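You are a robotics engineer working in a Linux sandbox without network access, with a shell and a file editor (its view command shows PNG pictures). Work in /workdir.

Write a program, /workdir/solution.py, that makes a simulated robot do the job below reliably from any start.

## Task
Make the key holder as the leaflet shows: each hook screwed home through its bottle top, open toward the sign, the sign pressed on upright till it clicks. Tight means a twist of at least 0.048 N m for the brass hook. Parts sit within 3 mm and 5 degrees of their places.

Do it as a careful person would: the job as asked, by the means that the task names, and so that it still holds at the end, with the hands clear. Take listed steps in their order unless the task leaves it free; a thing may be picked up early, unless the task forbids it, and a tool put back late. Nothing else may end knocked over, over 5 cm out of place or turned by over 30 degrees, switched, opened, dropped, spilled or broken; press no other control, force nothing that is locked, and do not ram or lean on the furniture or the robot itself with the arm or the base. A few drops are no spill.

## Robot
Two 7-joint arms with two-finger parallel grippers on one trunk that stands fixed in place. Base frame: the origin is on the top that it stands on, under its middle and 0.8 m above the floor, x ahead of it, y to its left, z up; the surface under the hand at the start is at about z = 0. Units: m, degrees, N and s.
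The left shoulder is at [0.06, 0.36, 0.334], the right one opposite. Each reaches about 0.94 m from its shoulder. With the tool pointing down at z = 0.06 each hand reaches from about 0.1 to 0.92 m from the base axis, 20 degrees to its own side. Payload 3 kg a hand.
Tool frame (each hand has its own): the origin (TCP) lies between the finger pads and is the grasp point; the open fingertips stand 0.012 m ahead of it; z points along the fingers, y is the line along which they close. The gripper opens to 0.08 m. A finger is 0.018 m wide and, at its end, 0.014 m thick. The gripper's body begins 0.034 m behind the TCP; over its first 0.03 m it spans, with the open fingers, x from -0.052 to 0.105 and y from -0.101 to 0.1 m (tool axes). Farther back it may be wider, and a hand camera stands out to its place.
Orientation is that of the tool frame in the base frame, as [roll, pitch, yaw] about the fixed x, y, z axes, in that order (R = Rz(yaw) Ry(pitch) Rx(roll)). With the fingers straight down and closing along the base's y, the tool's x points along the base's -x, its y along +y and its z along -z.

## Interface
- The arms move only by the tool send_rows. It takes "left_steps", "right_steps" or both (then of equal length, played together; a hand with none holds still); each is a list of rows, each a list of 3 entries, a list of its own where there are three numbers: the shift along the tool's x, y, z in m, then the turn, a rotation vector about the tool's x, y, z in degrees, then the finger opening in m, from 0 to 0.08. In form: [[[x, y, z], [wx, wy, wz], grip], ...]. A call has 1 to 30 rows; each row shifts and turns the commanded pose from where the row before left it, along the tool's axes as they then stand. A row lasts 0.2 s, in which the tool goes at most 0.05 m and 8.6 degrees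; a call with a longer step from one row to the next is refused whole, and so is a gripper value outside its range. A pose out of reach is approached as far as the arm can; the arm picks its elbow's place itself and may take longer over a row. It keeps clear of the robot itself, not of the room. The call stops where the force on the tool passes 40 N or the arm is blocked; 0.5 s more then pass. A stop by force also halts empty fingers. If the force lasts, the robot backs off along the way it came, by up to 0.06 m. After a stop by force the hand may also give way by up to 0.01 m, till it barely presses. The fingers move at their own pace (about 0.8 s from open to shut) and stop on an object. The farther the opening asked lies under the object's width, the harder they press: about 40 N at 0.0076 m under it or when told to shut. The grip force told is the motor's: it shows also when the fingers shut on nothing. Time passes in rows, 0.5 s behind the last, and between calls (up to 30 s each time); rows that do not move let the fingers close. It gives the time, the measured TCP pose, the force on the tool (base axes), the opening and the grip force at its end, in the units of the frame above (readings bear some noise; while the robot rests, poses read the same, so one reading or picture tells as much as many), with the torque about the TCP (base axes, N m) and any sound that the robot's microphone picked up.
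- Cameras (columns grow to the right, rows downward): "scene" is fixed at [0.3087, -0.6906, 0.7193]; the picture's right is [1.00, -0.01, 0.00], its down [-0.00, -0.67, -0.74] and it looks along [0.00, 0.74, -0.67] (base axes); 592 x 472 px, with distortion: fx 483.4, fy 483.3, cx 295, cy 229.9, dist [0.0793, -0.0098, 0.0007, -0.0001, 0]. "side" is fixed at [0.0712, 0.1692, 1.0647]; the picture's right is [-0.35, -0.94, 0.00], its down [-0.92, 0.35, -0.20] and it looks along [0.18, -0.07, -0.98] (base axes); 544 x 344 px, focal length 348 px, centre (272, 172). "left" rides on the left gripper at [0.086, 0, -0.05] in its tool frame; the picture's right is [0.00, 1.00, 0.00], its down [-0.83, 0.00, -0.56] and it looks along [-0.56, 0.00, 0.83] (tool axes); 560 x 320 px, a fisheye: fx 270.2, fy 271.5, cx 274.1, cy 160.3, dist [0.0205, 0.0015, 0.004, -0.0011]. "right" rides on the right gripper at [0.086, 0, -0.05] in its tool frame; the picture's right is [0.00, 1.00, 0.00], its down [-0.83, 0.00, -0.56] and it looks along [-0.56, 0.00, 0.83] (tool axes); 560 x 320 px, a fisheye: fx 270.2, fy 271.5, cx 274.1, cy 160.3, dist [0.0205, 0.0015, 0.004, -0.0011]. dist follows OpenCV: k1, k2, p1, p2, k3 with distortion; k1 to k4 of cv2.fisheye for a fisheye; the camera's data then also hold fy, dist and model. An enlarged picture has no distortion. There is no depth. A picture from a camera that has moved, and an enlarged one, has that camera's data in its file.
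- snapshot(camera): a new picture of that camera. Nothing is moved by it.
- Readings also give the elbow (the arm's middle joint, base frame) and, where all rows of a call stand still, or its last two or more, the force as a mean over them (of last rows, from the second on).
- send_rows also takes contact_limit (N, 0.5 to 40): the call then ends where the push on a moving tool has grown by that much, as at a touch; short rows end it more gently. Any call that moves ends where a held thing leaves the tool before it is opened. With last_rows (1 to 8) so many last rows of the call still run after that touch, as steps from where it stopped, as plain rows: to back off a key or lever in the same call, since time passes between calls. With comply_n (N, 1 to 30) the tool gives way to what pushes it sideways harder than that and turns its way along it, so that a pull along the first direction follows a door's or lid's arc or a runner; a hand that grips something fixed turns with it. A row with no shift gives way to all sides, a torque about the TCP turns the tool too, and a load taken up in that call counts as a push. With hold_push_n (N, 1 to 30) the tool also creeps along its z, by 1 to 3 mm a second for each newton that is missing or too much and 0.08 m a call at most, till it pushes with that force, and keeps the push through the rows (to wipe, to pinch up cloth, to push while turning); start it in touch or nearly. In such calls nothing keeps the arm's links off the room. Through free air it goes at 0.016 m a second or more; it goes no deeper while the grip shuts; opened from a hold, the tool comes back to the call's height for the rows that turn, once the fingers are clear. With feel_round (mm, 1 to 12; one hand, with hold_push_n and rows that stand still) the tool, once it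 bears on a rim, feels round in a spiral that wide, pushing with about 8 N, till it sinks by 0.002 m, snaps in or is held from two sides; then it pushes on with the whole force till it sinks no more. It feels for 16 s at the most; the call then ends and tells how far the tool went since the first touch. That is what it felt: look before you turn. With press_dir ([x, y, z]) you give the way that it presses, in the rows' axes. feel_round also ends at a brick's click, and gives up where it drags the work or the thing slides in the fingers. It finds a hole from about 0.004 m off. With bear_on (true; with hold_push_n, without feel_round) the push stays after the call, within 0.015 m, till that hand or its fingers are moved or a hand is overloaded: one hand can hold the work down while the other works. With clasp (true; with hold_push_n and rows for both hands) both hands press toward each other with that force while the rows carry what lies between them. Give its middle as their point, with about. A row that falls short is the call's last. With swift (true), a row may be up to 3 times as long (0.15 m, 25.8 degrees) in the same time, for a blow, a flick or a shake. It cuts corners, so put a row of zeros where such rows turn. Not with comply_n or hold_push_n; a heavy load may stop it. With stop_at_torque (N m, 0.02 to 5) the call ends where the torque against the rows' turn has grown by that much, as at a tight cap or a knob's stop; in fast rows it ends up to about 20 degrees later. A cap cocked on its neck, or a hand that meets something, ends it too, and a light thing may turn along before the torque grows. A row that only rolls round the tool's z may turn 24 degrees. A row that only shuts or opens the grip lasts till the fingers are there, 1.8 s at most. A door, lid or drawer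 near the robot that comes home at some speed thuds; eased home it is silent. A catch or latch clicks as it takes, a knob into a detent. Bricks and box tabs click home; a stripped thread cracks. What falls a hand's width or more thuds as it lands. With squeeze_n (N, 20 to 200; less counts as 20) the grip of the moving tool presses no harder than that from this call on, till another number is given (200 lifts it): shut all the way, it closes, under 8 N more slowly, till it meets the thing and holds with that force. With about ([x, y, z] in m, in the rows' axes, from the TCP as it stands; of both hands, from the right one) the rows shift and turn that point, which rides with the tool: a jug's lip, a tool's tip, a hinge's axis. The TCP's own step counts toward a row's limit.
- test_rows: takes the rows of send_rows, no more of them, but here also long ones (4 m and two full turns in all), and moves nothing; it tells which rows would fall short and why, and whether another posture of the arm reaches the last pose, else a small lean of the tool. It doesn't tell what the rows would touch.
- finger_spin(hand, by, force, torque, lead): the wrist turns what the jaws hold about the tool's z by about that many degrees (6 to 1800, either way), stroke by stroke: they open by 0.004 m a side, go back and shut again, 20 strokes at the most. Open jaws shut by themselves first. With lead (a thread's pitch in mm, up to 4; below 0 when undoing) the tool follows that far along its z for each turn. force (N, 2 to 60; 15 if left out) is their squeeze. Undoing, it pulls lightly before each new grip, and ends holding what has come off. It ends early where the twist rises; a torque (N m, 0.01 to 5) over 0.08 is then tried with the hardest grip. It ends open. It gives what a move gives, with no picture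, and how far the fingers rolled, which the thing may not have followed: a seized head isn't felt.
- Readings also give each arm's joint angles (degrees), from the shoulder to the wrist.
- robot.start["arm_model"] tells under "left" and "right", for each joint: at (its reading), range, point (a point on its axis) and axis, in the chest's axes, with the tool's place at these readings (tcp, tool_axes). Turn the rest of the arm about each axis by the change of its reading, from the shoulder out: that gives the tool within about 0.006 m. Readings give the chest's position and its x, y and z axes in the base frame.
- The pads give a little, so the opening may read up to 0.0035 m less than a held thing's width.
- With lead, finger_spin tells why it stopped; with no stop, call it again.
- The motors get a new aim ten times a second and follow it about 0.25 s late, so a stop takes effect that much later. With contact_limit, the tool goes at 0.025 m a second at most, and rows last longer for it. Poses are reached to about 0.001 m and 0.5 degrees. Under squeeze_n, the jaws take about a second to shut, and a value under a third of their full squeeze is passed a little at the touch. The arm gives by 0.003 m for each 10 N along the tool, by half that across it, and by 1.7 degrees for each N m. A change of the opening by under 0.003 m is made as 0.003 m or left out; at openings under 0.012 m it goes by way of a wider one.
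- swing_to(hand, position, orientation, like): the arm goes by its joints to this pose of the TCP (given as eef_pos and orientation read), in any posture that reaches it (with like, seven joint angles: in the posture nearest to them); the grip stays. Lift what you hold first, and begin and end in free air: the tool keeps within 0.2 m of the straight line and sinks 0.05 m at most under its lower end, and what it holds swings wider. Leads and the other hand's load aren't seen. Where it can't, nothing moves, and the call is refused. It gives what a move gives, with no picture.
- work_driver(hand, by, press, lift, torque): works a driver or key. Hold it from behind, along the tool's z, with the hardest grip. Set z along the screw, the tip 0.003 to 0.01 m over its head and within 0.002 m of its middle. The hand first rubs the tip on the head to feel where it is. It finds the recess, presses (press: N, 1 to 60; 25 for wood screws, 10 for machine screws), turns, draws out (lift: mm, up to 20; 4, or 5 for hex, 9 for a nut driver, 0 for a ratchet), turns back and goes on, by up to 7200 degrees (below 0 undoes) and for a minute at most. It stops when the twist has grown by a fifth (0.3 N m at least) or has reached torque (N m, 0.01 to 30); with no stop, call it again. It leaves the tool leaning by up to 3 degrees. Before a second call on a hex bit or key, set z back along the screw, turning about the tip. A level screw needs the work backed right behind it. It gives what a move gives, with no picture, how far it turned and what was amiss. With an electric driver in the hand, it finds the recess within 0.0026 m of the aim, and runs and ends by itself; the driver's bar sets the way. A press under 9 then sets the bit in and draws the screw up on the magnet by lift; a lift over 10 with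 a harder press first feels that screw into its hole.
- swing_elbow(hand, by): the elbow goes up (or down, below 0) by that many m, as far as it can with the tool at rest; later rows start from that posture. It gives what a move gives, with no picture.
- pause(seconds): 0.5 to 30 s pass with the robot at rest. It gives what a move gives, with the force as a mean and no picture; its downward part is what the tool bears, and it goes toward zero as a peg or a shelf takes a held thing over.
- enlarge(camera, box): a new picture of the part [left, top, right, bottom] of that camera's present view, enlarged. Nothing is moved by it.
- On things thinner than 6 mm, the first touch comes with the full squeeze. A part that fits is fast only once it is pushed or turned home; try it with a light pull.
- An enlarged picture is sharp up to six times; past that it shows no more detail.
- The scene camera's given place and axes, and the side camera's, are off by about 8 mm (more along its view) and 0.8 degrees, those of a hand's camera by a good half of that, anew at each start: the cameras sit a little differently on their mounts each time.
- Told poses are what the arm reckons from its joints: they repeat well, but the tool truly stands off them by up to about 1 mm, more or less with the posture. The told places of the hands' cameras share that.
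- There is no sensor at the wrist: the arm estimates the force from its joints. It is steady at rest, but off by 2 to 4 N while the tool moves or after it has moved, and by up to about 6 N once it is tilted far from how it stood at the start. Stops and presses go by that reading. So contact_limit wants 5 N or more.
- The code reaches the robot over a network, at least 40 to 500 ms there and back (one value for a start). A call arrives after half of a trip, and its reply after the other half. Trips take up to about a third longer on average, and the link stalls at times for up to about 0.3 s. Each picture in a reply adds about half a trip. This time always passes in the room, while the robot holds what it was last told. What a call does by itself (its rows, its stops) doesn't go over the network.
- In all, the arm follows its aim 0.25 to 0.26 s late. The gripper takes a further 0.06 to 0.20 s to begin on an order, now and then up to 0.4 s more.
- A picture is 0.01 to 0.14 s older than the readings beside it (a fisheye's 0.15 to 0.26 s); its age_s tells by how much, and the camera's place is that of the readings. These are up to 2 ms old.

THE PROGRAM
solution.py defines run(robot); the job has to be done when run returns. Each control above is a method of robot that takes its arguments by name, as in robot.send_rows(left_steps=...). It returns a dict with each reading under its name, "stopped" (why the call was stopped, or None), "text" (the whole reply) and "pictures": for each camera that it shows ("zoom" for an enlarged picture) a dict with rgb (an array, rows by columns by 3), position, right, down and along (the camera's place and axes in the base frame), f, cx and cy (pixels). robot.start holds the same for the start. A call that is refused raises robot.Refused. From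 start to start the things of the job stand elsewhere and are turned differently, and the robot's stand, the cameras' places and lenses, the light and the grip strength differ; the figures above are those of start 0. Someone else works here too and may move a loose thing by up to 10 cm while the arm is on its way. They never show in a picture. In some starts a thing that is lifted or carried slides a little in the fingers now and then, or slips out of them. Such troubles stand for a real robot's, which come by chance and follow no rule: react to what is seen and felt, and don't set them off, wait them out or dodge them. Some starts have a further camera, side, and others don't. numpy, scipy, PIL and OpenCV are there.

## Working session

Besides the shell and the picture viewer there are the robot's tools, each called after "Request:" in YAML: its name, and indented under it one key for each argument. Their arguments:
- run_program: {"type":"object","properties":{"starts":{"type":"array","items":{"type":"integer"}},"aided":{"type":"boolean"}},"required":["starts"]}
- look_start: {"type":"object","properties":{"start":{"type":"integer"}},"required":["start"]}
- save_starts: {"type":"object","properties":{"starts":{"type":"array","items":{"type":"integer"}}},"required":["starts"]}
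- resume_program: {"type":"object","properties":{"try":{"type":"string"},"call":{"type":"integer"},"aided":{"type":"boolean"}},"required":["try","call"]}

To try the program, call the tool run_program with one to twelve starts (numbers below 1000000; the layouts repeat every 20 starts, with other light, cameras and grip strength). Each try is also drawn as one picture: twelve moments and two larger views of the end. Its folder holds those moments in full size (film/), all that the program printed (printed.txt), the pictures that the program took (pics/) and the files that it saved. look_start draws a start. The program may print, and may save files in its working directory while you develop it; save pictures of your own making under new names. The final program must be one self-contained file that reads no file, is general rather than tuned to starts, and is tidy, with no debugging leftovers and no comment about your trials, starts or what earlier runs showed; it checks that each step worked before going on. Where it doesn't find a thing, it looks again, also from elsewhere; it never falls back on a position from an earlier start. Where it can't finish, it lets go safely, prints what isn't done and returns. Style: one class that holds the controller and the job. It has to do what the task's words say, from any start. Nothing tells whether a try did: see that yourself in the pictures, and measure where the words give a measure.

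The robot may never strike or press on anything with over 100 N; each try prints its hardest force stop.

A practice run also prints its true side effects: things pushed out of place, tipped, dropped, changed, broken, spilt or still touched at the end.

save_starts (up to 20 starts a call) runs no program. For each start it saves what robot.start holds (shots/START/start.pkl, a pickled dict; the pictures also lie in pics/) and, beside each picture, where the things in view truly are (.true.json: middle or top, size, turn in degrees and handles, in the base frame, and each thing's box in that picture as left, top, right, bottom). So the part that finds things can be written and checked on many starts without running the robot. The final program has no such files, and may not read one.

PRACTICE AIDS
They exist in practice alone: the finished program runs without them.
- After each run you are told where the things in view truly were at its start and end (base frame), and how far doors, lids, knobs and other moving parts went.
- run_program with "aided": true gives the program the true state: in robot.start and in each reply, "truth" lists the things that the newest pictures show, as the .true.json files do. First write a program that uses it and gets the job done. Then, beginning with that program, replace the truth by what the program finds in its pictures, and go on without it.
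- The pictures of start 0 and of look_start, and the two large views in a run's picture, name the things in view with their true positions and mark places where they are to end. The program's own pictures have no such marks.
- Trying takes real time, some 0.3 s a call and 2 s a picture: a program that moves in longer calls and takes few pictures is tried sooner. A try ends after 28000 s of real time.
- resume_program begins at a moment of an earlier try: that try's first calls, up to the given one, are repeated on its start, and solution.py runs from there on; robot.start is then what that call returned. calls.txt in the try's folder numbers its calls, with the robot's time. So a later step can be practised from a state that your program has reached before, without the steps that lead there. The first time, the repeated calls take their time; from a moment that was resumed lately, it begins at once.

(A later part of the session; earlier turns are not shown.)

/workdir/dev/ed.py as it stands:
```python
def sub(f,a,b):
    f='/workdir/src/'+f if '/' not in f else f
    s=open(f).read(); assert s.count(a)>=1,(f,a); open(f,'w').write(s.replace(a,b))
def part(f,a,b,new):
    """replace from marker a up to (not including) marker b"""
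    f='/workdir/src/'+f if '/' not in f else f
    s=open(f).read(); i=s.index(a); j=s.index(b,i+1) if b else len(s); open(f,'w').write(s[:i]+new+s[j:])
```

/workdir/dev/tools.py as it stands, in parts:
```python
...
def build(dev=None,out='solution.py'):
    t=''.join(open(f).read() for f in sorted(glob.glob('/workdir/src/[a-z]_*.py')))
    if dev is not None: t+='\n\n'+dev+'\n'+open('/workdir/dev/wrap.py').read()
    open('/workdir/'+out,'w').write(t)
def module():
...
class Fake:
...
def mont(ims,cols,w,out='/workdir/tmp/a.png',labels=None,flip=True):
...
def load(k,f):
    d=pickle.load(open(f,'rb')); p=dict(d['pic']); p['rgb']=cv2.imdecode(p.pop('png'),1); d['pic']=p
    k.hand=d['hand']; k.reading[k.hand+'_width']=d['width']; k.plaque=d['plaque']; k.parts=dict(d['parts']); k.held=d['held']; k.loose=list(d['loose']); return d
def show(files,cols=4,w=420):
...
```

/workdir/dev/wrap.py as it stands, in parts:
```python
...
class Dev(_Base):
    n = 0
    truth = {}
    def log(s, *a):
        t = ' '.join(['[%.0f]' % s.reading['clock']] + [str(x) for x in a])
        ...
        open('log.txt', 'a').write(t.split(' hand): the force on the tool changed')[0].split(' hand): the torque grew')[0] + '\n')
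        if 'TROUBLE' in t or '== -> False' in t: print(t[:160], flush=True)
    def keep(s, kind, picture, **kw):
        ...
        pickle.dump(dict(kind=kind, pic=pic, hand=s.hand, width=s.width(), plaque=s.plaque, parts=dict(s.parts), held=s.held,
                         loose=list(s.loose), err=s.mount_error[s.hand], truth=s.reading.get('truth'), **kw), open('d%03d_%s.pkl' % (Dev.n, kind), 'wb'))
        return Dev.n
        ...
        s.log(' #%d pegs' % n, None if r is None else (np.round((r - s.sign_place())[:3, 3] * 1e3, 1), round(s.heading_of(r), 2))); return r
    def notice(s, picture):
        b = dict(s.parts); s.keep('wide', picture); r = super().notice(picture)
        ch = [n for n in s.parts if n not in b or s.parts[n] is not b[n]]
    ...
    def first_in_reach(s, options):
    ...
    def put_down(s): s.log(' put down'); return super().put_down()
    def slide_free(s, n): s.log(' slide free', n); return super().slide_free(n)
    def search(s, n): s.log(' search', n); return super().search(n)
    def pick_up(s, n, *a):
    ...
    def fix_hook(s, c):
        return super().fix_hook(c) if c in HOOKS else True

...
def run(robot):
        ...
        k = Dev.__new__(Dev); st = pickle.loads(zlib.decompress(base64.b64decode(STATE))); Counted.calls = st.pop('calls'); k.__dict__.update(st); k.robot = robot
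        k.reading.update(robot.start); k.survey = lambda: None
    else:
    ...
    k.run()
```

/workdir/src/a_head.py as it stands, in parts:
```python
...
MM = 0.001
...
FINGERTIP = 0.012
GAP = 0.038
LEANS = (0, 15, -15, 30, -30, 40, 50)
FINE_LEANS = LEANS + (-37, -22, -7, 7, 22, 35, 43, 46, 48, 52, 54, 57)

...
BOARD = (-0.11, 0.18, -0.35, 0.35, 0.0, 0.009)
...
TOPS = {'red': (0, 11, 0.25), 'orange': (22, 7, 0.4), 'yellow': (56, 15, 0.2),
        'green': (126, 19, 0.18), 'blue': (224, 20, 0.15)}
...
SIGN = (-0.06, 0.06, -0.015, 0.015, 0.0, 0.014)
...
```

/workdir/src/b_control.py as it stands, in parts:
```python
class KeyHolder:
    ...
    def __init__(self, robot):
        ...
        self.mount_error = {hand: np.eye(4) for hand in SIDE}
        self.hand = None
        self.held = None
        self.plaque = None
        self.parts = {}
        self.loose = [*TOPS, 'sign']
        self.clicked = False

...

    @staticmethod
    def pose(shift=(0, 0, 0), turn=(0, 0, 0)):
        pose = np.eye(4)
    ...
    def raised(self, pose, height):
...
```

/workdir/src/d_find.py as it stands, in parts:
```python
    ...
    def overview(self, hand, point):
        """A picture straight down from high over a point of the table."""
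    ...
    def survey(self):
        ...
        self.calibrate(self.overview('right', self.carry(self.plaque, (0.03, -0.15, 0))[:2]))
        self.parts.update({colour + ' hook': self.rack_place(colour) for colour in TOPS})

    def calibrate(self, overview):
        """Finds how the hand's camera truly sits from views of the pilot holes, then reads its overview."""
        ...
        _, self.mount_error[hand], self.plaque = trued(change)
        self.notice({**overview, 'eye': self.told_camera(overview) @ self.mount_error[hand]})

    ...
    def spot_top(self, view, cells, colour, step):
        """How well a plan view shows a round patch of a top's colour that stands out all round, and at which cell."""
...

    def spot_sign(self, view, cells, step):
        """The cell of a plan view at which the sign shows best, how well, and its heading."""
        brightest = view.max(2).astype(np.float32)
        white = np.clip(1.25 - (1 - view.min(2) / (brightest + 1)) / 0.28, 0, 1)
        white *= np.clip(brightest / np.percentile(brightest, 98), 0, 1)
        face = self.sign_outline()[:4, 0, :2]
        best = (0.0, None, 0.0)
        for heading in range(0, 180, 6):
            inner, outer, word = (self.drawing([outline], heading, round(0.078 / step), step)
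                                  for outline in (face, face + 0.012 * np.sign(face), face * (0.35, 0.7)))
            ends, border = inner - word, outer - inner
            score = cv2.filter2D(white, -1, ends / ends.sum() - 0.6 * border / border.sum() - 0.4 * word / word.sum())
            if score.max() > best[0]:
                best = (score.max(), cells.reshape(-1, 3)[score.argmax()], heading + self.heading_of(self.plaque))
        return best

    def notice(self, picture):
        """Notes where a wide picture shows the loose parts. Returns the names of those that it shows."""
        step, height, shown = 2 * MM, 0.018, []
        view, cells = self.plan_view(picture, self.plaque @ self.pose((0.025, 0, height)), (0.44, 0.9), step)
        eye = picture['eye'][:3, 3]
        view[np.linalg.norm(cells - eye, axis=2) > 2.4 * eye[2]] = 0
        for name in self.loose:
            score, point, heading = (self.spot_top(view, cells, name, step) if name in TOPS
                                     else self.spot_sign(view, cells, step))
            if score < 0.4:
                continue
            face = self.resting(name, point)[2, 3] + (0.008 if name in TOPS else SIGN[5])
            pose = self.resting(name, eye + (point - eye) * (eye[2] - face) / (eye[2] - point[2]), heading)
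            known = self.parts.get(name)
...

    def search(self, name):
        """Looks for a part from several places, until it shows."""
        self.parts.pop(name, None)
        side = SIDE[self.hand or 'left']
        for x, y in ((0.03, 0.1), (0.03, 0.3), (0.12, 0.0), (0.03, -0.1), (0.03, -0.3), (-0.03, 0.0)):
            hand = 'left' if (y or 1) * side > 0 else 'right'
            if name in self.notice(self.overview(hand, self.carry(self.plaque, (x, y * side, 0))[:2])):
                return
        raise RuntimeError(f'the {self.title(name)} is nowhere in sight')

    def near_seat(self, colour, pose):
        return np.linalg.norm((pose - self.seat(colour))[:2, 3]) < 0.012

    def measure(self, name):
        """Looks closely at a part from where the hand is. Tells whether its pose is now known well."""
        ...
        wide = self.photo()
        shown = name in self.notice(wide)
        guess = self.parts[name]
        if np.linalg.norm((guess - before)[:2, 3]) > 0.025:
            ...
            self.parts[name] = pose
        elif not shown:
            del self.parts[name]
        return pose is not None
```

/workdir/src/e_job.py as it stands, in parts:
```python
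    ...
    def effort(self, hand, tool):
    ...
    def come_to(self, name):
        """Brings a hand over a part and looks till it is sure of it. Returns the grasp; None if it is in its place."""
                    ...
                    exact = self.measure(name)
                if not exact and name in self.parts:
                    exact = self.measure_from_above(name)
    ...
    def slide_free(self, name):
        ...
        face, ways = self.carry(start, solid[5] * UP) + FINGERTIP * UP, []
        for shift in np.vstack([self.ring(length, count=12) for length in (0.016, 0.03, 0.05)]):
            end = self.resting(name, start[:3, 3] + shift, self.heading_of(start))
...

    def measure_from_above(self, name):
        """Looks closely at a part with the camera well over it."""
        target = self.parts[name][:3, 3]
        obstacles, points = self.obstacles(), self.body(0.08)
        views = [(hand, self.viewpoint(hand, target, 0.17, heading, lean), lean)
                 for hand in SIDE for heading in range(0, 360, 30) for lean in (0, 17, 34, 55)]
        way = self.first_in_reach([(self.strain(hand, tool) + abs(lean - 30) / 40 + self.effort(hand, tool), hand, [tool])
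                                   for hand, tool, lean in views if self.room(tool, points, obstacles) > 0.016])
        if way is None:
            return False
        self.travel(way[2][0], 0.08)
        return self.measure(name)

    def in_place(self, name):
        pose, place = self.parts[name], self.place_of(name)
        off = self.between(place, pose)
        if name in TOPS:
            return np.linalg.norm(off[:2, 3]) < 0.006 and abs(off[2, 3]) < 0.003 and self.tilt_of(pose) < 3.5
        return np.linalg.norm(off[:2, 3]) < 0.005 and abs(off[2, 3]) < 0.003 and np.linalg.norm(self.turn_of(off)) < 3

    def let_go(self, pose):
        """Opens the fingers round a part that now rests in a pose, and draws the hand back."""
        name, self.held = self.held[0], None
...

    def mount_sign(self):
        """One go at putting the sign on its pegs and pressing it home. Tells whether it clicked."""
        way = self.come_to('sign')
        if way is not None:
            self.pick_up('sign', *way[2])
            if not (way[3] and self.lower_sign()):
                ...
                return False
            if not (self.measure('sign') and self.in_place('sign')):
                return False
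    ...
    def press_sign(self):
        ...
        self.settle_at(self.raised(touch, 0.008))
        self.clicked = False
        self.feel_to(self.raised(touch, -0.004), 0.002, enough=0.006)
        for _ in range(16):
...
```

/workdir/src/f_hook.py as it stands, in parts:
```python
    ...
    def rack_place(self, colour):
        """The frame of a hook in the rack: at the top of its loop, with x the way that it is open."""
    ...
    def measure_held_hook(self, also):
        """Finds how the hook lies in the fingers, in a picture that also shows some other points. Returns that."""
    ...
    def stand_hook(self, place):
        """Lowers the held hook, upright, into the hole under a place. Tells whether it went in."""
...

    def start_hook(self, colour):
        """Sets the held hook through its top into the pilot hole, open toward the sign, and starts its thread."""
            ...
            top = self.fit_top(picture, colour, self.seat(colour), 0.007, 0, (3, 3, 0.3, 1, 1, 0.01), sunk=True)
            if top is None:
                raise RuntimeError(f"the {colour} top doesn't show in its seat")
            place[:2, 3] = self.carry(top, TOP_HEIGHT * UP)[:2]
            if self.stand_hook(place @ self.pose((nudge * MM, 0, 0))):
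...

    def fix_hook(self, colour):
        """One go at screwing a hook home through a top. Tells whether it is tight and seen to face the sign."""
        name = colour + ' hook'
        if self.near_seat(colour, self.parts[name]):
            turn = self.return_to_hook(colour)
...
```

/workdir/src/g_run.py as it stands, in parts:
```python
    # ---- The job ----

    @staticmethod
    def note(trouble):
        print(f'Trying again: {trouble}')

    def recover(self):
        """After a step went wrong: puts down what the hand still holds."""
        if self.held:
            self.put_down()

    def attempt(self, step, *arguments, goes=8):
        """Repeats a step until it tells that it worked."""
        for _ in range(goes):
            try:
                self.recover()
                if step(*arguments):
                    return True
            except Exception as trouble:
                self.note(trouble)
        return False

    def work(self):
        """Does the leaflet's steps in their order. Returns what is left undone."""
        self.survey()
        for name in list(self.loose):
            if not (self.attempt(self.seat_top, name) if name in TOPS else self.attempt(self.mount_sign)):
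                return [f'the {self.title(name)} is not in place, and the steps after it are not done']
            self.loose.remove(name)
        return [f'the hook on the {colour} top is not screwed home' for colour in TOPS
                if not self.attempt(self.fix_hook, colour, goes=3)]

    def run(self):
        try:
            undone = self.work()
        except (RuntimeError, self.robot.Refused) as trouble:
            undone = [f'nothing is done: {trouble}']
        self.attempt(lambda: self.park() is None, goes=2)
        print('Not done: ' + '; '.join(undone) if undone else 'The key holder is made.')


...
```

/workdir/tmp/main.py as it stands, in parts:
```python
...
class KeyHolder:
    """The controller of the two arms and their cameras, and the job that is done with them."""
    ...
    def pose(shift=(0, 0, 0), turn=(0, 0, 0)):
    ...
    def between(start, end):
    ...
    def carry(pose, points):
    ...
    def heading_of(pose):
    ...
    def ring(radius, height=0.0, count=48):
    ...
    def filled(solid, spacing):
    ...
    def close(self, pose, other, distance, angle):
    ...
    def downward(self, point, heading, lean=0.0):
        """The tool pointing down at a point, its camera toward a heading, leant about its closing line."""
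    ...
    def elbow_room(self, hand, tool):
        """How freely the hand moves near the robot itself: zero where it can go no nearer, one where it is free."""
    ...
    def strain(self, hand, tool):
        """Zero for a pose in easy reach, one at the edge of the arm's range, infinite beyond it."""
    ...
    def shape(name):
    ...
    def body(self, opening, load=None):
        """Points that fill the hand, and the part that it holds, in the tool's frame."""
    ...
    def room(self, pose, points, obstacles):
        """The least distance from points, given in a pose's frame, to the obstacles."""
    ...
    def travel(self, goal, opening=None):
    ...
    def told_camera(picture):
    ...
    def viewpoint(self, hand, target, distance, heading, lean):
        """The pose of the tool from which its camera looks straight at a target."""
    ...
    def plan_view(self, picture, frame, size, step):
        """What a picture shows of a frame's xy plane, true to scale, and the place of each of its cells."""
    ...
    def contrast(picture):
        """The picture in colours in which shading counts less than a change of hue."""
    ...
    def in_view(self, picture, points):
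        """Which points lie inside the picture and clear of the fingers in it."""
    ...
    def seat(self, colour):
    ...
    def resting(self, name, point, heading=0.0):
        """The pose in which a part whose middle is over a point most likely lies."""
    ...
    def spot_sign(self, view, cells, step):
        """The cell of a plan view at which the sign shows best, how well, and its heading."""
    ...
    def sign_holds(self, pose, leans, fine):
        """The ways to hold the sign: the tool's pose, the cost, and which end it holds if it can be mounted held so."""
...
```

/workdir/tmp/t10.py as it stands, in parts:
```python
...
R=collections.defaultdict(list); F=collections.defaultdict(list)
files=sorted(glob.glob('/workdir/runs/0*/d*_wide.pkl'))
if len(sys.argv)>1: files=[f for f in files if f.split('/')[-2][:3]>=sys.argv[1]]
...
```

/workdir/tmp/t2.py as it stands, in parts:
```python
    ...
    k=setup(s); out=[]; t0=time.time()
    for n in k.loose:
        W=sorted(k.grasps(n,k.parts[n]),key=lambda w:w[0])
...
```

```bash
cd /workdir && grep "noticed sign" runs/022_start12/log.txt; cat > tmp/t13.py <<'E'
import sys; sys.path.insert(0,'/workdir/dev')
from tools import *
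m=module(); k=m.KeyHolder(Fake(12)); ims=[];lab=[]
for f in sorted(glob.glob('/workdir/runs/022_start12/d*_wide.pkl')):
    d=load(k,f); p=d['pic']; step=0.002
    view,cells=k.plan_view(p,k.plaque@k.pose((0.025,0,0.018)),(0.44,0.9),step); eye=p['eye'][:3,3]
    view[np.linalg.norm(cells-eye,axis=2)>2.4*eye[2]]=0
    s,pt,h=k.spot_sign(view,cells,step); print(f[-13:],round(float(s),2),np.round(pt,3),round(h))
    if s>0.3: ims.append(view[:,:,::-1].copy()); lab.append(f[-12:-9]+' %.2f'%s)
mont(ims[:7],7,220,labels=lab)
E
python3 tmp/t13.py
```

```text
[24]   noticed sign [ 299.2 -350.7    6.2] tilt 0.0 yaw -0.1 err [-0.8 -1.7 -6.8] ttilt 23 tyaw -179.0
[128]   noticed sign [  90.4 -362.9    6.1] tilt 0.0 yaw -0.0 err [-209.6  -13.9   -6.9] ttilt 23 tyaw -179.0
d001_wide.pkl 0.43 [ 0.3   -0.346  0.017] 0
d002_wide.pkl 0.54 [ 0.3   -0.348  0.017] 0
d003_wide.pkl 0.4 [0.106 0.267 0.017] 78
d007_wide.pkl 0.38 [0.1   0.339 0.017] 0
d009_wide.pkl 0.28 [0.13  0.417 0.017] 36
d011_wide.pkl 0.38 [ 0.1   -0.293  0.017] 0
d013_wide.pkl 0.52 [ 0.1   -0.357  0.017] 0
d017_wide.pkl 0.32 [0.1   0.203 0.017] 0
d019_wide.pkl 0.27 [0.5   0.246 0.017] 144
d023_wide.pkl 0.28 [ 0.16  -0.242  0.017] 60
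d025_wide.pkl 0.34 [0.54  0.056 0.017] 0
d029_wide.pkl 0.31 [ 0.214 -0.304  0.017] 150
d031_wide.pkl 0.3 [0.174 0.33  0.017] 168
d035_wide.pkl 0.29 [0.294 0.132 0.017] 84
```

View /workdir/tmp/a.png

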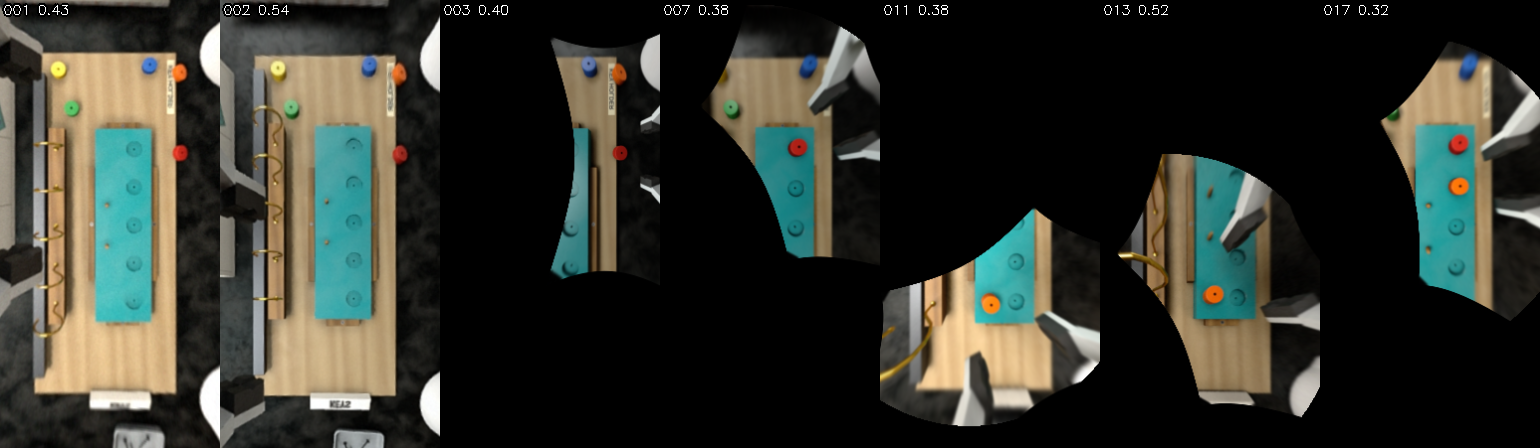

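```bash
cd /workdir && cat > tmp/e1.py <<'E'
import sys; sys.path.insert(0,'/workdir/dev')
from ed import *
part('d_find.py',"    def spot_sign(","    def notice(",'''    def spot_sign(self, view, cells, step):
        """How well a plan view shows a white bar with a dark word between its ends, at which cell and heading."""
        lab, side = self.contrast({'rgb': view}), max(view.shape) + 40
        brightest = np.percentile(lab[..., 0], 99)
        best = (0.0, None, 0.0)
        for heading in range(0, 180, 6):
            turn = cv2.getRotationMatrix2D((view.shape[1] / 2, view.shape[0] / 2), heading, 1)
            turn[:, 2] += (side - np.array(view.shape[1::-1])) / 2
            turned = cv2.warpAffine(lab, turn, (side, side))

            def patch(x, y, length, width):
                mean = cv2.blur(turned, (round(length / step), round(width / step)))
                return np.roll(mean, (-round(y / step), -round(x / step)), (0, 1))

            ends = np.array([patch(x, 0, 0.03, 0.018) for x in (-0.04, 0.04)])
            around = np.array([patch(0, y, 0.1, 0.01) for y in (-0.03, 0.03)]
                              + [patch(x, 0, 0.01, 0.022) for x in (-0.075, 0.075)])
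            light = ends[..., 0].min(0)
            score = (np.clip(2.5 * light / brightest - 1, 0, 1)
                     * np.clip(2 - np.hypot(ends[..., 1], ends[..., 2]).max(0) / 12, 0, 1)
                     * np.tanh(np.linalg.norm(around - ends.mean(0), axis=3).min(0) / 10)
                     * np.tanh((light - patch(0, 0, 0.038, 0.018)[..., 0]) / 8))
            if score.max() > best[0]:
                row, column = np.unravel_index(score.argmax(), score.shape)
                shift = np.r_[cv2.invertAffineTransform(turn) @ (column, row, 1) * step, 0]
                best = (score.max(), cells[0, 0] + self.plaque[:3, :3] @ shift, heading + self.heading_of(self.plaque))
        return best

''')
sub('d_find.py',"""        view[np.linalg.norm(cells - eye, axis=2) > 2.4 * eye[2]] = 0
""","""        view[(np.linalg.norm(cells - eye, axis=2) > 2.4 * eye[2]) | ~self.in_view(picture, cells)] = 0
""")
E
python3 tmp/e1.py; cat > tmp/t14.py <<'E'
import sys; sys.path.insert(0,'/workdir/dev')
from tools import *
m=module(); k=m.KeyHolder(Fake())
import time
R=[];F=[];t0=time.time()
files=sorted(glob.glob('/workdir/runs/0*/d*_wide.pkl'))
files=[f for f in files if f.split('/')[-2][:3]>=sys.argv[1]]
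for f in files:
    try: d=load(k,f)
    except Exception as e: continue
    p=d['pic']
    if not d.get('truth') or 'eye' not in p: continue
    if '020_start4' in f and int(f[-12:-9])>22: continue
    step=0.002
    view,cells=k.plan_view(p,k.plaque@k.pose((0.025,0,0.018)),(0.44,0.9),step); eye=p['eye'][:3,3]
    view[(np.linalg.norm(cells-eye,axis=2)>2.4*eye[2])|~k.in_view(p,cells)]=0
    T=[t for t in d['truth'] if 'sign' in t['name'] and 'centre' in t]
    s,pt,h=k.spot_sign(view,cells,step); tag=f.split('/')[-2].replace('_start','s')+' '+f.split('/')[-1][1:4]
    e=9
    if T:
        t=T[0]; C=np.array(t['centre'])+(0,0,0.007); Cp=eye+(C-eye)*(eye[2]-0.018)/(eye[2]-C[2])
        if pt is not None: e=np.linalg.norm((pt-Cp)[:2])
        P=k.carry(k.pose(C,(0,0,t['yaw'])),[(0.07,0,0),(-0.07,0,0),(0,0,0)])
        if k.in_view(p,P).all() and (np.linalg.norm(P-eye,axis=1)<2.3*eye[2]).all(): R.append((round(float(s),2) if e<0.02 else 0,tag,round(float(e)*1e3,1),round(float((h-t['yaw']+90)%180-90))))
    if e>0.02 and pt is not None: F.append((round(float(s),2),tag,np.round(pt[:2],2).tolist()))
print(len(R),sorted(R)[:10],np.percentile([r[0] for r in R],[10,50]),np.percentile([r[2] for r in R],[50,90]),np.percentile([abs(r[3]) for r in R],[50,90]))
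print('false',len(F),sorted(F,reverse=True)[:8],(time.time()-t0)/len(files))
E
python3 tmp/t14.py 016
```

```text
39 [(0.67, '022s11 053', 7.7, -7), (0.67, '022s11 055', 7.7, -7), (0.69, '022s11 051', 10.4, 5), (0.7, '022s11 041', 10.4, 5), (0.7, '022s11 043', 10.4, 5), (0.7, '022s11 045', 10.3, 5), (0.71, '022s11 047', 10.3, 5), (0.72, '022s11 049', 10.3, 5), (0.88, '020s12 001', 3.3, -1), (0.93, '022s12 001', 2.8, -1)] [0.7  0.98] [ 2.4 10.3] [1. 5.]
false 123 [(0.99, '020s6 015', [0.12, 0.34]), (0.98, '022s12 031', [0.18, 0.33]), (0.96, '016s0 012', [0.18, 0.35]), (0.96, '016s0 010', [0.18, 0.35]), (0.93, '020s6 043', [0.28, 0.12]), (0.92, '020s6 035', [0.28, 0.12]), (0.92, '016s0 036', [0.18, 0.34]), (0.92, '016s0 034', [0.18, 0.34])] 1.6584314146349508
```

```bash
cd /workdir && cat > tmp/t15.py <<'E'
import sys; sys.path.insert(0,'tmp'); sys.argv=sys.argv[:1]
from t2 import *
k=setup(11); name='sign'
for c in m.TOPS: k.parts[c]=k.seat(c)
start,obstacles,shut=k.parts[name],k.obstacles(but=name),k.body(0.0)
solid=k.shape(name)[0][0]; part=k.filled(solid[:4]+(0.006,0.006),0.01); face=k.carry(start,solid[5]*m.UP)+m.FINGERTIP*m.UP
for shift in np.vstack([k.ring(l,count=12) for l in (0.016,0.03,0.05)]):
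    end=k.resting(name,start[:3,3]+shift,k.heading_of(start)); x,y,z=k.between(k.plaque,end)[:3,3]
    if not (m.BOARD[0]+0.006<x<m.BOARD[1]-0.006 and abs(y)<m.BOARD[3]-0.02 and z<start[2,3]+0.004): continue
    r=min(k.room(k.pose(-shift*s)@end,part,obstacles) for s in (0,.25,.5,.75))
    if r<0.001: continue
    G=k.grasps(name,end,(0,)); G2=k.grasps(name,end,(0,15,-15,30))
    print(np.round(shift,3),round(r,4),len(G),len(G2),sum(len(k.approaches(k.downward(face,h),shut,obstacles)) for h in range(0,360,15)))
    for tool,_,_ in k.sign_holds(end,(0,),False)[::3]: print('   ',[round(k.strain(h,tool),1) for h in m.SIDE],round(k.room(tool,k.body(m.GAP),obstacles),4),round(k.elbow_room('left',tool),2),end=';')
    print()
E
python3 tmp/t15.py
```

```text
[0.    0.016 0.   ] 0.002 0 0 42
    [0.0, inf] 0.0 3.05;    [np.float64(0.9), 0.0] 0.0 2.07;    [np.float64(0.8), np.float64(0.1)] 0.0 2.56;    [0.0, inf] 0.0 2.56;
[-0.008  0.014  0.   ] 0.004 0 0 42
    [0.0, inf] 0.0 3.05;    [np.float64(0.8), 0.0] 0.0 1.88;    [np.float64(0.8), np.float64(0.2)] 0.0 2.35;    [0.0, inf] 0.0 2.35;
[-0.014  0.008  0.   ] 0.0054 0 0 42
    [0.0, inf] 0.0 3.1;    [np.float64(0.8), 0.0] 0.0 1.62;    [np.float64(0.8), np.float64(0.3)] 0.0 2.19;    [0.0, inf] 0.0 2.19;
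[-0.016  0.     0.   ] 0.006 0 0 42
    [0.0, inf] 0.0 3.2;    [np.float64(0.8), 0.0] 0.001 1.59;    [np.float64(0.8), np.float64(0.4)] 0.0003 2.27;    [0.0, inf] 0.0003 2.27;
[-0.014 -0.008  0.   ] 0.0054 0 0 42
    [0.0, inf] 0.0 3.31;    [np.float64(0.8), np.float64(0.1)] 0.0 1.79;    [np.float64(0.8), np.float64(0.5)] 0.0 2.56;    [0.0, inf] 0.0 2.56;
[-0.008 -0.014  0.   ] 0.004 0 0 42
    [0.0, inf] 0.0 3.42;    [np.float64(0.8), np.float64(0.1)] 0.0 2.15;    [np.float64(0.8), np.float64(0.5)] 0.0 2.91;    [0.0, inf] 0.0 2.91;
[-0.    -0.016  0.   ] 0.002 0 0 42
    [0.0, inf] 0.0 3.47;    [np.float64(0.8), np.float64(0.1)] 0.0 2.48;    [np.float64(0.8), np.float64(0.5)] 0.0 2.98;    [0.0, inf] 0.0 2.98;
[0.   0.03 0.  ] 0.002 0 0 42
    [0.0, inf] 0.0 2.87;    [np.float64(0.9), 0.0] 0.0 1.89;    [np.float64(0.9), 0.0] 0.0 2.38;    [0.0, inf] 0.0 2.38;
[-0.015  0.026  0.   ] 0.0057 0 0 42
    [0.0, inf] 0.0 2.63;    [np.float64(0.8), 0.0] 0.0 1.5;    [np.float64(0.8), np.float64(0.1)] 0.0 1.82;    [0.0, inf] 0.0 1.82;
[-0.015 -0.026  0.   ] 0.0057 0 0 42
    [0.0, inf] 0.0 3.55;    [np.float64(0.8), np.float64(0.3)] 0.0 2.04;    [np.float64(0.7), np.float64(0.7)] 0.0 3.0;    [0.0, inf] 0.0 3.0;
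[-0.   -0.03  0.  ] 0.0021 0 0 42
    [0.0, inf] 0.0 3.66;    [np.float64(0.8), np.float64(0.2)] 0.0 2.67;    [np.float64(0.8), np.float64(0.7)] 0.0 3.16;    [0.0, inf] 0.0 3.16;
[0.   0.05 0.  ] 0.002 0 0 42
    [0.0, inf] 0.0 2.61;    [np.float64(0.9), 0.0] 0.0 1.64;    [np.float64(0.9), 0.0] 0.0 2.12;    [0.0, inf] 0.0 2.12;
[-0.   -0.05  0.  ] 0.0021 0 0 42
    [0.0, inf] 0.0 3.28;    [np.float64(0.8), np.float64(0.5)] 0.0 2.93;    [np.float64(0.8), np.float64(0.9)] 0.0 3.43;    [0.0, inf] 0.0 3.43;
```

```bash
cd /workdir && cat > tmp/e1.py <<'E'
import sys; sys.path.insert(0,'/workdir/dev')
from ed import *
part('d_find.py',"    def notice(","    def search(",'''    def notice(self, picture, names):
        """Notes where a wide picture shows some parts. Returns the names of those that it shows."""
        step, height, shown = 2 * MM, 0.018, []
        view, cells = self.plan_view(picture, self.plaque @ self.pose((0.025, 0, height)), (0.48, 0.94), step)
        eye = picture['eye'][:3, 3]
        view[(np.linalg.norm(cells - eye, axis=2) > 2.4 * eye[2]) | ~self.in_view(picture, cells)] = 0
        for name in names:
            score, point, heading = (self.spot_top(view, cells, name, step) if name in TOPS
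                                     else self.spot_sign(view, cells, step))
            if score < 0.42:
                continue
            face = self.resting(name, point)[2, 3] + (0.008 if name in TOPS else SIGN[5])
            pose = self.resting(name, eye + (point - eye) * (eye[2] - face) / (eye[2] - point[2]), heading)
            known = self.parts.get(name)
            doubt = 0.01 + 0.006 * np.linalg.norm((point - eye)[:2]) / eye[2]
            if known is None or (np.linalg.norm((pose - known)[:2, 3]) > doubt and self.in_view(picture, known[:3, 3])):
                self.parts[name] = pose
            if np.linalg.norm((pose - self.parts[name])[:2, 3]) <= doubt:
                shown.append(name)
        return shown

''')
sub('d_find.py',"self.notice({**overview, 'eye': self.told_camera(overview) @ self.mount_error[hand]})","self.notice({**overview, 'eye': self.told_camera(overview) @ self.mount_error[hand]}, self.loose)")
sub('d_find.py',"""            if name in self.notice(self.overview(hand, self.carry(self.plaque, (x, y * side, 0))[:2])):
""","""            picture = self.overview(hand, self.carry(self.plaque, (x, y * side, 0))[:2])
            if name in self.notice(picture, self.loose):
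""")
sub('d_find.py',"        shown = name in self.notice(wide)\n","        self.notice(wide, [other for other in self.loose if other in TOPS])\n")
sub('d_find.py',"""        elif not shown:
            del self.parts[name]
""","")
part('e_job.py',"    def measure_from_above(","    def in_place(",'''    def measure_from_above(self, name):
        """Looks closely at a part with the camera well over it, each time from a side not tried lately.

        Tells whether it shows; if it doesn't, and wasn't seen elsewhere, its place is forgotten.
        """
        before = self.parts[name]
        obstacles, points = self.obstacles(), self.body(0.08)
        views = [(hand, self.viewpoint(hand, before[:3, 3], 0.17, heading, lean), lean)
                 for hand in SIDE for heading in range(0, 360, 30) for lean in (0, 17, 34, 55)]
        way = self.first_in_reach([(self.strain(hand, tool) + abs(lean - 30) / 40 + self.effort(hand, tool)
                                    + sum(self.close(tool, other, 0.1, 45) for other in self.vain_views), hand, [tool])
                                   for hand, tool, lean in views if self.room(tool, points, obstacles) > 0.016])
        if way is not None:
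            self.travel(way[2][0], 0.08)
            if self.measure(name):
                return True
            self.vain_views.append(way[2][0])
        if np.linalg.norm((self.parts[name] - before)[:2, 3]) < 0.008:
            del self.parts[name]
        return False

''')
sub('e_job.py',"if not exact and name in self.parts:","if not exact:")
sub('a_head.py',"        self.clicked = False\n","        self.vain_views = []\n        self.clicked = False\n")
sub('e_job.py',"[self.ring(length, count=12) for length in (0.016, 0.03, 0.05)]","[self.ring(length, count=24) for length in (0.015, 0.03, 0.05)]")
W='/workdir/dev/wrap.py'
sub(W,"def notice(s, picture):","def notice(s, picture, names):")
sub(W,"r = super().notice(picture)","r = super().notice(picture, names)")
sub('/workdir/tmp/t14.py',"    step=0.002\n","    step=0.002\n    if p['eye'][2,3]<0.35: continue\n")
sub('/workdir/tmp/t14.py',"(0.44,0.9)","(0.48,0.94)")
sub('/workdir/tmp/t14.py',"    if '020_start4' in f and int(f[-12:-9])>22: continue\n","")
sub('/workdir/tmp/t15.py',"count=12) for l in (0.016","count=24) for l in (0.015")
sub('/workdir/tmp/t15.py',"    for tool,_,_ in","    if 0:\n     for tool,_,_ in")
sub('/workdir/tmp/t15.py',"    print()\n","")
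sub('/workdir/tmp/t15.py',"    print(np.round(shift","    if G: print(np.round(shift")
E
python3 tmp/e1.py; python3 tmp/t14.py 016; python3 tmp/t15.py
```

```text
39 [(0.67, '022s11 053', 7.7, -7), (0.67, '022s11 055', 7.7, -7), (0.69, '022s11 051', 10.4, 5), (0.7, '022s11 041', 10.4, 5), (0.7, '022s11 043', 10.4, 5), (0.7, '022s11 045', 10.3, 5), (0.71, '022s11 047', 10.3, 5), (0.72, '022s11 049', 10.3, 5), (0.88, '020s12 001', 3.3, -1), (0.93, '022s12 001', 2.8, -1)] [0.7  0.98] [ 2.4 10.3] [1. 5.]
false 123 [(0.99, '020s6 015', [0.12, 0.34]), (0.98, '022s12 031', [0.18, 0.33]), (0.96, '016s0 012', [0.18, 0.35]), (0.96, '016s0 010', [0.18, 0.35]), (0.93, '020s6 043', [0.28, 0.12]), (0.92, '020s6 035', [0.28, 0.12]), (0.92, '016s0 036', [0.18, 0.34]), (0.92, '016s0 034', [0.18, 0.34])] 1.2722435195325157
[0.    0.016 0.   ] 0.002 0 0 42
    [0.0, inf] 0.0 3.05;    [np.float64(0.9), 0.0] 0.0 2.07;    [np.float64(0.8), np.float64(0.1)] 0.0 2.56;    [0.0, inf] 0.0 2.56;
[-0.008  0.014  0.   ] 0.004 0 0 42
    [0.0, inf] 0.0 3.05;    [np.float64(0.8), 0.0] 0.0 1.88;    [np.float64(0.8), np.float64(0.2)] 0.0 2.35;    [0.0, inf] 0.0 2.35;
[-0.014  0.008  0.   ] 0.0054 0 0 42
    [0.0, inf] 0.0 3.1;    [np.float64(0.8), 0.0] 0.0 1.62;    [np.float64(0.8), np.float64(0.3)] 0.0 2.19;    [0.0, inf] 0.0 2.19;
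[-0.016  0.     0.   ] 0.006 0 0 42
    [0.0, inf] 0.0 3.2;    [np.float64(0.8), 0.0] 0.001 1.59;    [np.float64(0.8), np.float64(0.4)] 0.0003 2.27;    [0.0, inf] 0.0003 2.27;
[-0.014 -0.008  0.   ] 0.0054 0 0 42
    [0.0, inf] 0.0 3.31;    [np.float64(0.8), np.float64(0.1)] 0.0 1.79;    [np.float64(0.8), np.float64(0.5)] 0.0 2.56;    [0.0, inf] 0.0 2.56;
[-0.008 -0.014  0.   ] 0.004 0 0 42
    [0.0, inf] 0.0 3.42;    [np.float64(0.8), np.float64(0.1)] 0.0 2.15;    [np.float64(0.8), np.float64(0.5)] 0.0 2.91;    [0.0, inf] 0.0 2.91;
[-0.    -0.016  0.   ] 0.002 0 0 42
    [0.0, inf] 0.0 3.47;    [np.float64(0.8), np.float64(0.1)] 0.0 2.48;    [np.float64(0.8), np.float64(0.5)] 0.0 2.98;    [0.0, inf] 0.0 2.98;
[0.   0.03 0.  ] 0.002 0 0 42
    [0.0, inf] 0.0 2.87;    [np.float64(0.9), 0.0] 0.0 1.89;    [np.float64(0.9), 0.0] 0.0 2.38;    [0.0, inf] 0.0 2.38;
[-0.015  0.026  0.   ] 0.0057 0 0 42
    [0.0, inf] 0.0 2.63;    [np.float64(0.8), 0.0] 0.0 1.5;    [np.float64(0.8), np.float64(0.1)] 0.0 1.82;    [0.0, inf] 0.0 1.82;
[-0.015 -0.026  0.   ] 0.0057 0 0 42
    [0.0, inf] 0.0 3.55;    [np.float64(0.8), np.float64(0.3)] 0.0 2.04;    [np.float64(0.7), np.float64(0.7)] 0.0 3.0;    [0.0, inf] 0.0 3.0;
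[-0.   -0.03  0.  ] 0.0021 0 0 42
    [0.0, inf] 0.0 3.66;    [np.float64(0.8), np.float64(0.2)] 0.0 2.67;    [np.float64(0.8), np.float64(0.7)] 0.0 3.16;    [0.0, inf] 0.0 3.16;
[0.   0.05 0.  ] 0.002 0 0 42
    [0.0, inf] 0.0 2.61;    [np.float64(0.9), 0.0] 0.0 1.64;    [np.float64(0.9), 0.0] 0.0 2.12;    [0.0, inf] 0.0 2.12;
[-0.   -0.05  0.  ] 0.0021 0 0 42
    [0.0, inf] 0.0 3.28;    [np.float64(0.8), np.float64(0.5)] 0.0 2.93;    [np.float64(0.8), np.float64(0.9)] 0.0 3.43;    [0.0, inf] 0.0 3.43;Traceback (most recent call last):
  File "/workdir/tmp/e1.py", line 57, in <module>
    sub('a_head.py',"        self.clicked = False\n","        self.vain_views = []\n        self.clicked = False\n")
    ~~~^^^^^^^^^^^^^^^^^^^^^^^^^^^^^^^^^^^^^^^^^^^^^^^^^^^^^^^^^^^^^^^^^^^^^^^^^^^^^^^^^^^^^^^^^^^^^^^^^^^^^^^^^^^^^
  File "/workdir/dev/ed.py", line 3, in sub
    s=open(f).read(); assert s.count(a)>=1,(f,a); open(f,'w').write(s.replace(a,b))
                             ^^^^^^^^^^^^^
AssertionError: ('/workdir/src/a_head.py', '        self.clicked = False\n')
```

```bash
cd /workdir && python3 - <<'E'
s=open('tmp/e1.py').read(); i=s.index("sub('a_head.py',\"        self.clicked")
open('tmp/e2.py','w').write("import sys; sys.path.insert(0,'/workdir/dev')\nfrom ed import *\n"+s[i:].replace("'a_head.py'","'b_control.py'"))
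E
python3 tmp/e2.py && python3 tmp/t14.py 016 && python3 tmp/t15.py
```

```text
66 [(0.88, '020s12 001', 3.3, -1), (0.93, '022s12 001', 2.8, -1), (0.96, '022s2 001', 0.5, 2), (0.98, '020s16 001', 2.5, 1), (0.98, '020s4 001', 2.0, 1), (0.98, '020s4 016', 1.7, 1), (0.98, '020s4 018', 1.2, 1), (0.98, '020s4 019', 3.1, 1), (0.98, '020s4 020', 1.9, 1), (0.98, '020s4 024', 1.1, 1)] [0.98 0.98] [1.85 3.2 ] [1. 1.]
false 0 [] 0.4456236428379463
[-0.013 -0.048  0.   ] 0.0054 3 6 42
```

```bash
cd /workdir && cat > tmp/e1.py <<'E'
import sys; sys.path.insert(0,'/workdir/dev')
from ed import *
sub('e_job.py',"for length in (0.015, 0.03, 0.05)]","for length in (0.015, 0.03, 0.05, 0.07)]")
part('d_find.py',"    def search(","    def near_seat(",'''    def search(self, name):
        """Looks for a part from several places, until it shows; after a vain look it begins at another one."""
        self.parts.pop(name, None)
        side = SIDE[self.hand or 'left']
        places = np.array([(0.03, 0.1), (0.03, 0.3), (0.12, 0.0), (0.03, -0.1), (0.03, -0.3), (-0.03, 0.0)])
        for x, y in np.roll(places, -len(self.vain_views), 0):
            hand = 'left' if (y or 1) * side > 0 else 'right'
            picture = self.overview(hand, self.carry(self.plaque, (x, y * side, 0))[:2])
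            if name in self.notice(picture, self.loose()):
                return
        raise RuntimeError(f'the {self.title(name)} is nowhere in sight')

''')
sub('d_find.py',"self.mount_error[hand]}, self.loose)","self.mount_error[hand]}, self.loose())")
sub('d_find.py',"for other in self.loose if","for other in self.loose() if")
sub('d_find.py',"""    @staticmethod
    def title(name):""","""    def loose(self):
        return [name for name in (*TOPS, 'sign') if name not in self.done]

    @staticmethod
    def title(name):""")
sub('b_control.py',"        self.loose = [*TOPS, 'sign']\n","        self.done = set()\n")
sub('f_hook.py',"""            if top is None:
                raise""","""            if top is None:
                self.done.discard(colour)
                raise""")
sub('f_hook.py',"    def start_hook(",'''    def rack_hook(self):
        """Stands the held hook in the rack again."""
        place = self.parts[self.held[0]]
        self.travel(self.raised(place, 0.04) @ np.linalg.inv(self.held[1]))
        self.measure_held_hook(place[None, :3, 3] * (1, 1, 0.3))
        if not any(self.stand_hook(place @ self.pose(nudge)) for nudge in [(0, 0, 0), *self.ring(1.5 * MM, count=6)]):
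            raise RuntimeError(f"the {self.held[0]} doesn't go back into the rack")
        self.let_go(place)

    def start_hook(''')
sub('f_hook.py','''    def fix_hook(self, colour):
        """One go at screwing a hook home through a top. Tells whether it is tight and seen to face the sign."""
        name = colour + ' hook'
''','''    def fix_hook(self, name):
        """One go at screwing a hook home through its top. Tells whether it is tight and seen to face the sign."""
        colour = name.split()[0]
''')
sub('e_job.py','''    def mount_sign(self):''','''    def mount_sign(self, name):''')
sub('e_job.py','''        way = self.come_to('sign')
        if way is not None:
            self.pick_up('sign', *way[2])''','''        way = self.come_to(name)
        if way is not None:
            self.pick_up(name, *way[2])''')
sub('e_job.py',"if not (self.measure('sign') and self.in_place('sign')):","if not (self.measure(name) and self.in_place(name)):")
open('/workdir/src/g_run.py','w').write('''    # ---- The job ----

    @staticmethod
    def note(trouble):
        print(f'A step went wrong: {trouble}')

    def free_hand(self):
        """Sets down what the hand still holds after a step went wrong."""
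        if self.held and self.held[0].endswith('hook'):
            self.rack_hook()
        elif self.held:
            self.put_down()

    def attempt(self, step, *arguments):
        """One go at a step, with a free hand. Tells whether it worked."""
        try:
            self.free_hand()
            return step(*arguments)
        except (RuntimeError, self.robot.Refused) as trouble:
            self.note(trouble)
            return False

    def run(self):
        """Does the leaflet's steps in their order, going back to one that has come undone."""
        steps = {**dict.fromkeys(TOPS, self.seat_top), 'sign': self.mount_sign,
                 **{colour + ' hook': self.fix_hook for colour in TOPS}}
        goes = dict.fromkeys(steps, GOES)
        if any(self.attempt(self.survey) for _ in range(3)):
            while len(self.done) < len(steps):
                name = next(name for name in steps if name not in self.done)
                if not goes[name]:
                    break
                goes[name] -= 1
                if self.attempt(steps[name], name):
                    self.done.add(name)
        clear = any(self.attempt(self.park) for _ in range(3))
        undone = [f'the {self.title(name)} is not in place' for name in steps if name not in self.done]
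        undone += [] if clear else ['the hands are not clear']
        print('Not done: ' + '; '.join(undone) + '.' if undone else 'The key holder is made.')


def run(robot):
    KeyHolder(robot).run()
''')
sub('a_head.py',"GAP = 0.038\n","GAP = 0.038\nGOES = 10\n")
sub('b_control.py',"""            self.hand = None

    def use(""","""            self.hand = None
        return True

    def use(""")
sub('d_find.py',"""        self.parts.update({colour + ' hook': self.rack_place(colour) for colour in TOPS})
""","""        self.parts.update({colour + ' hook': self.rack_place(colour) for colour in TOPS})
        return True
""")
W='/workdir/dev/wrap.py'
sub(W,"loose=list(s.loose)","done=set(s.done)")
sub(W,"return super().fix_hook(c) if c in HOOKS else True","return super().fix_hook(c) if c.split()[0] in HOOKS else True")
sub(W,"k.survey = lambda: None","k.survey = lambda: True")
sub(W,"        if 'TROUBLE' in t or '== -> False' in t: print(t[:160], flush=True)","        if ('TROUBLE' in t or 'MOVED' in t) and Dev.told < 6: Dev.told += 1; print(t[:160], flush=True)")
sub(W,"    truth = {}\n","    truth = {}; told = 0\n")
sub('/workdir/dev/tools.py',"k.loose=list(d['loose']);","k.done=set(d.get('done',()));")
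sub('/workdir/tmp/t2.py',"k.loose:","k.loose():")
E
python3 tmp/e1.py; python3 dev/tools.py "VERBOSE=0; HOOKS=list(TOPS)"; python3 -c "import ast;ast.parse(open('/workdir/solution.py').read())"
```

```text
(no output)
```

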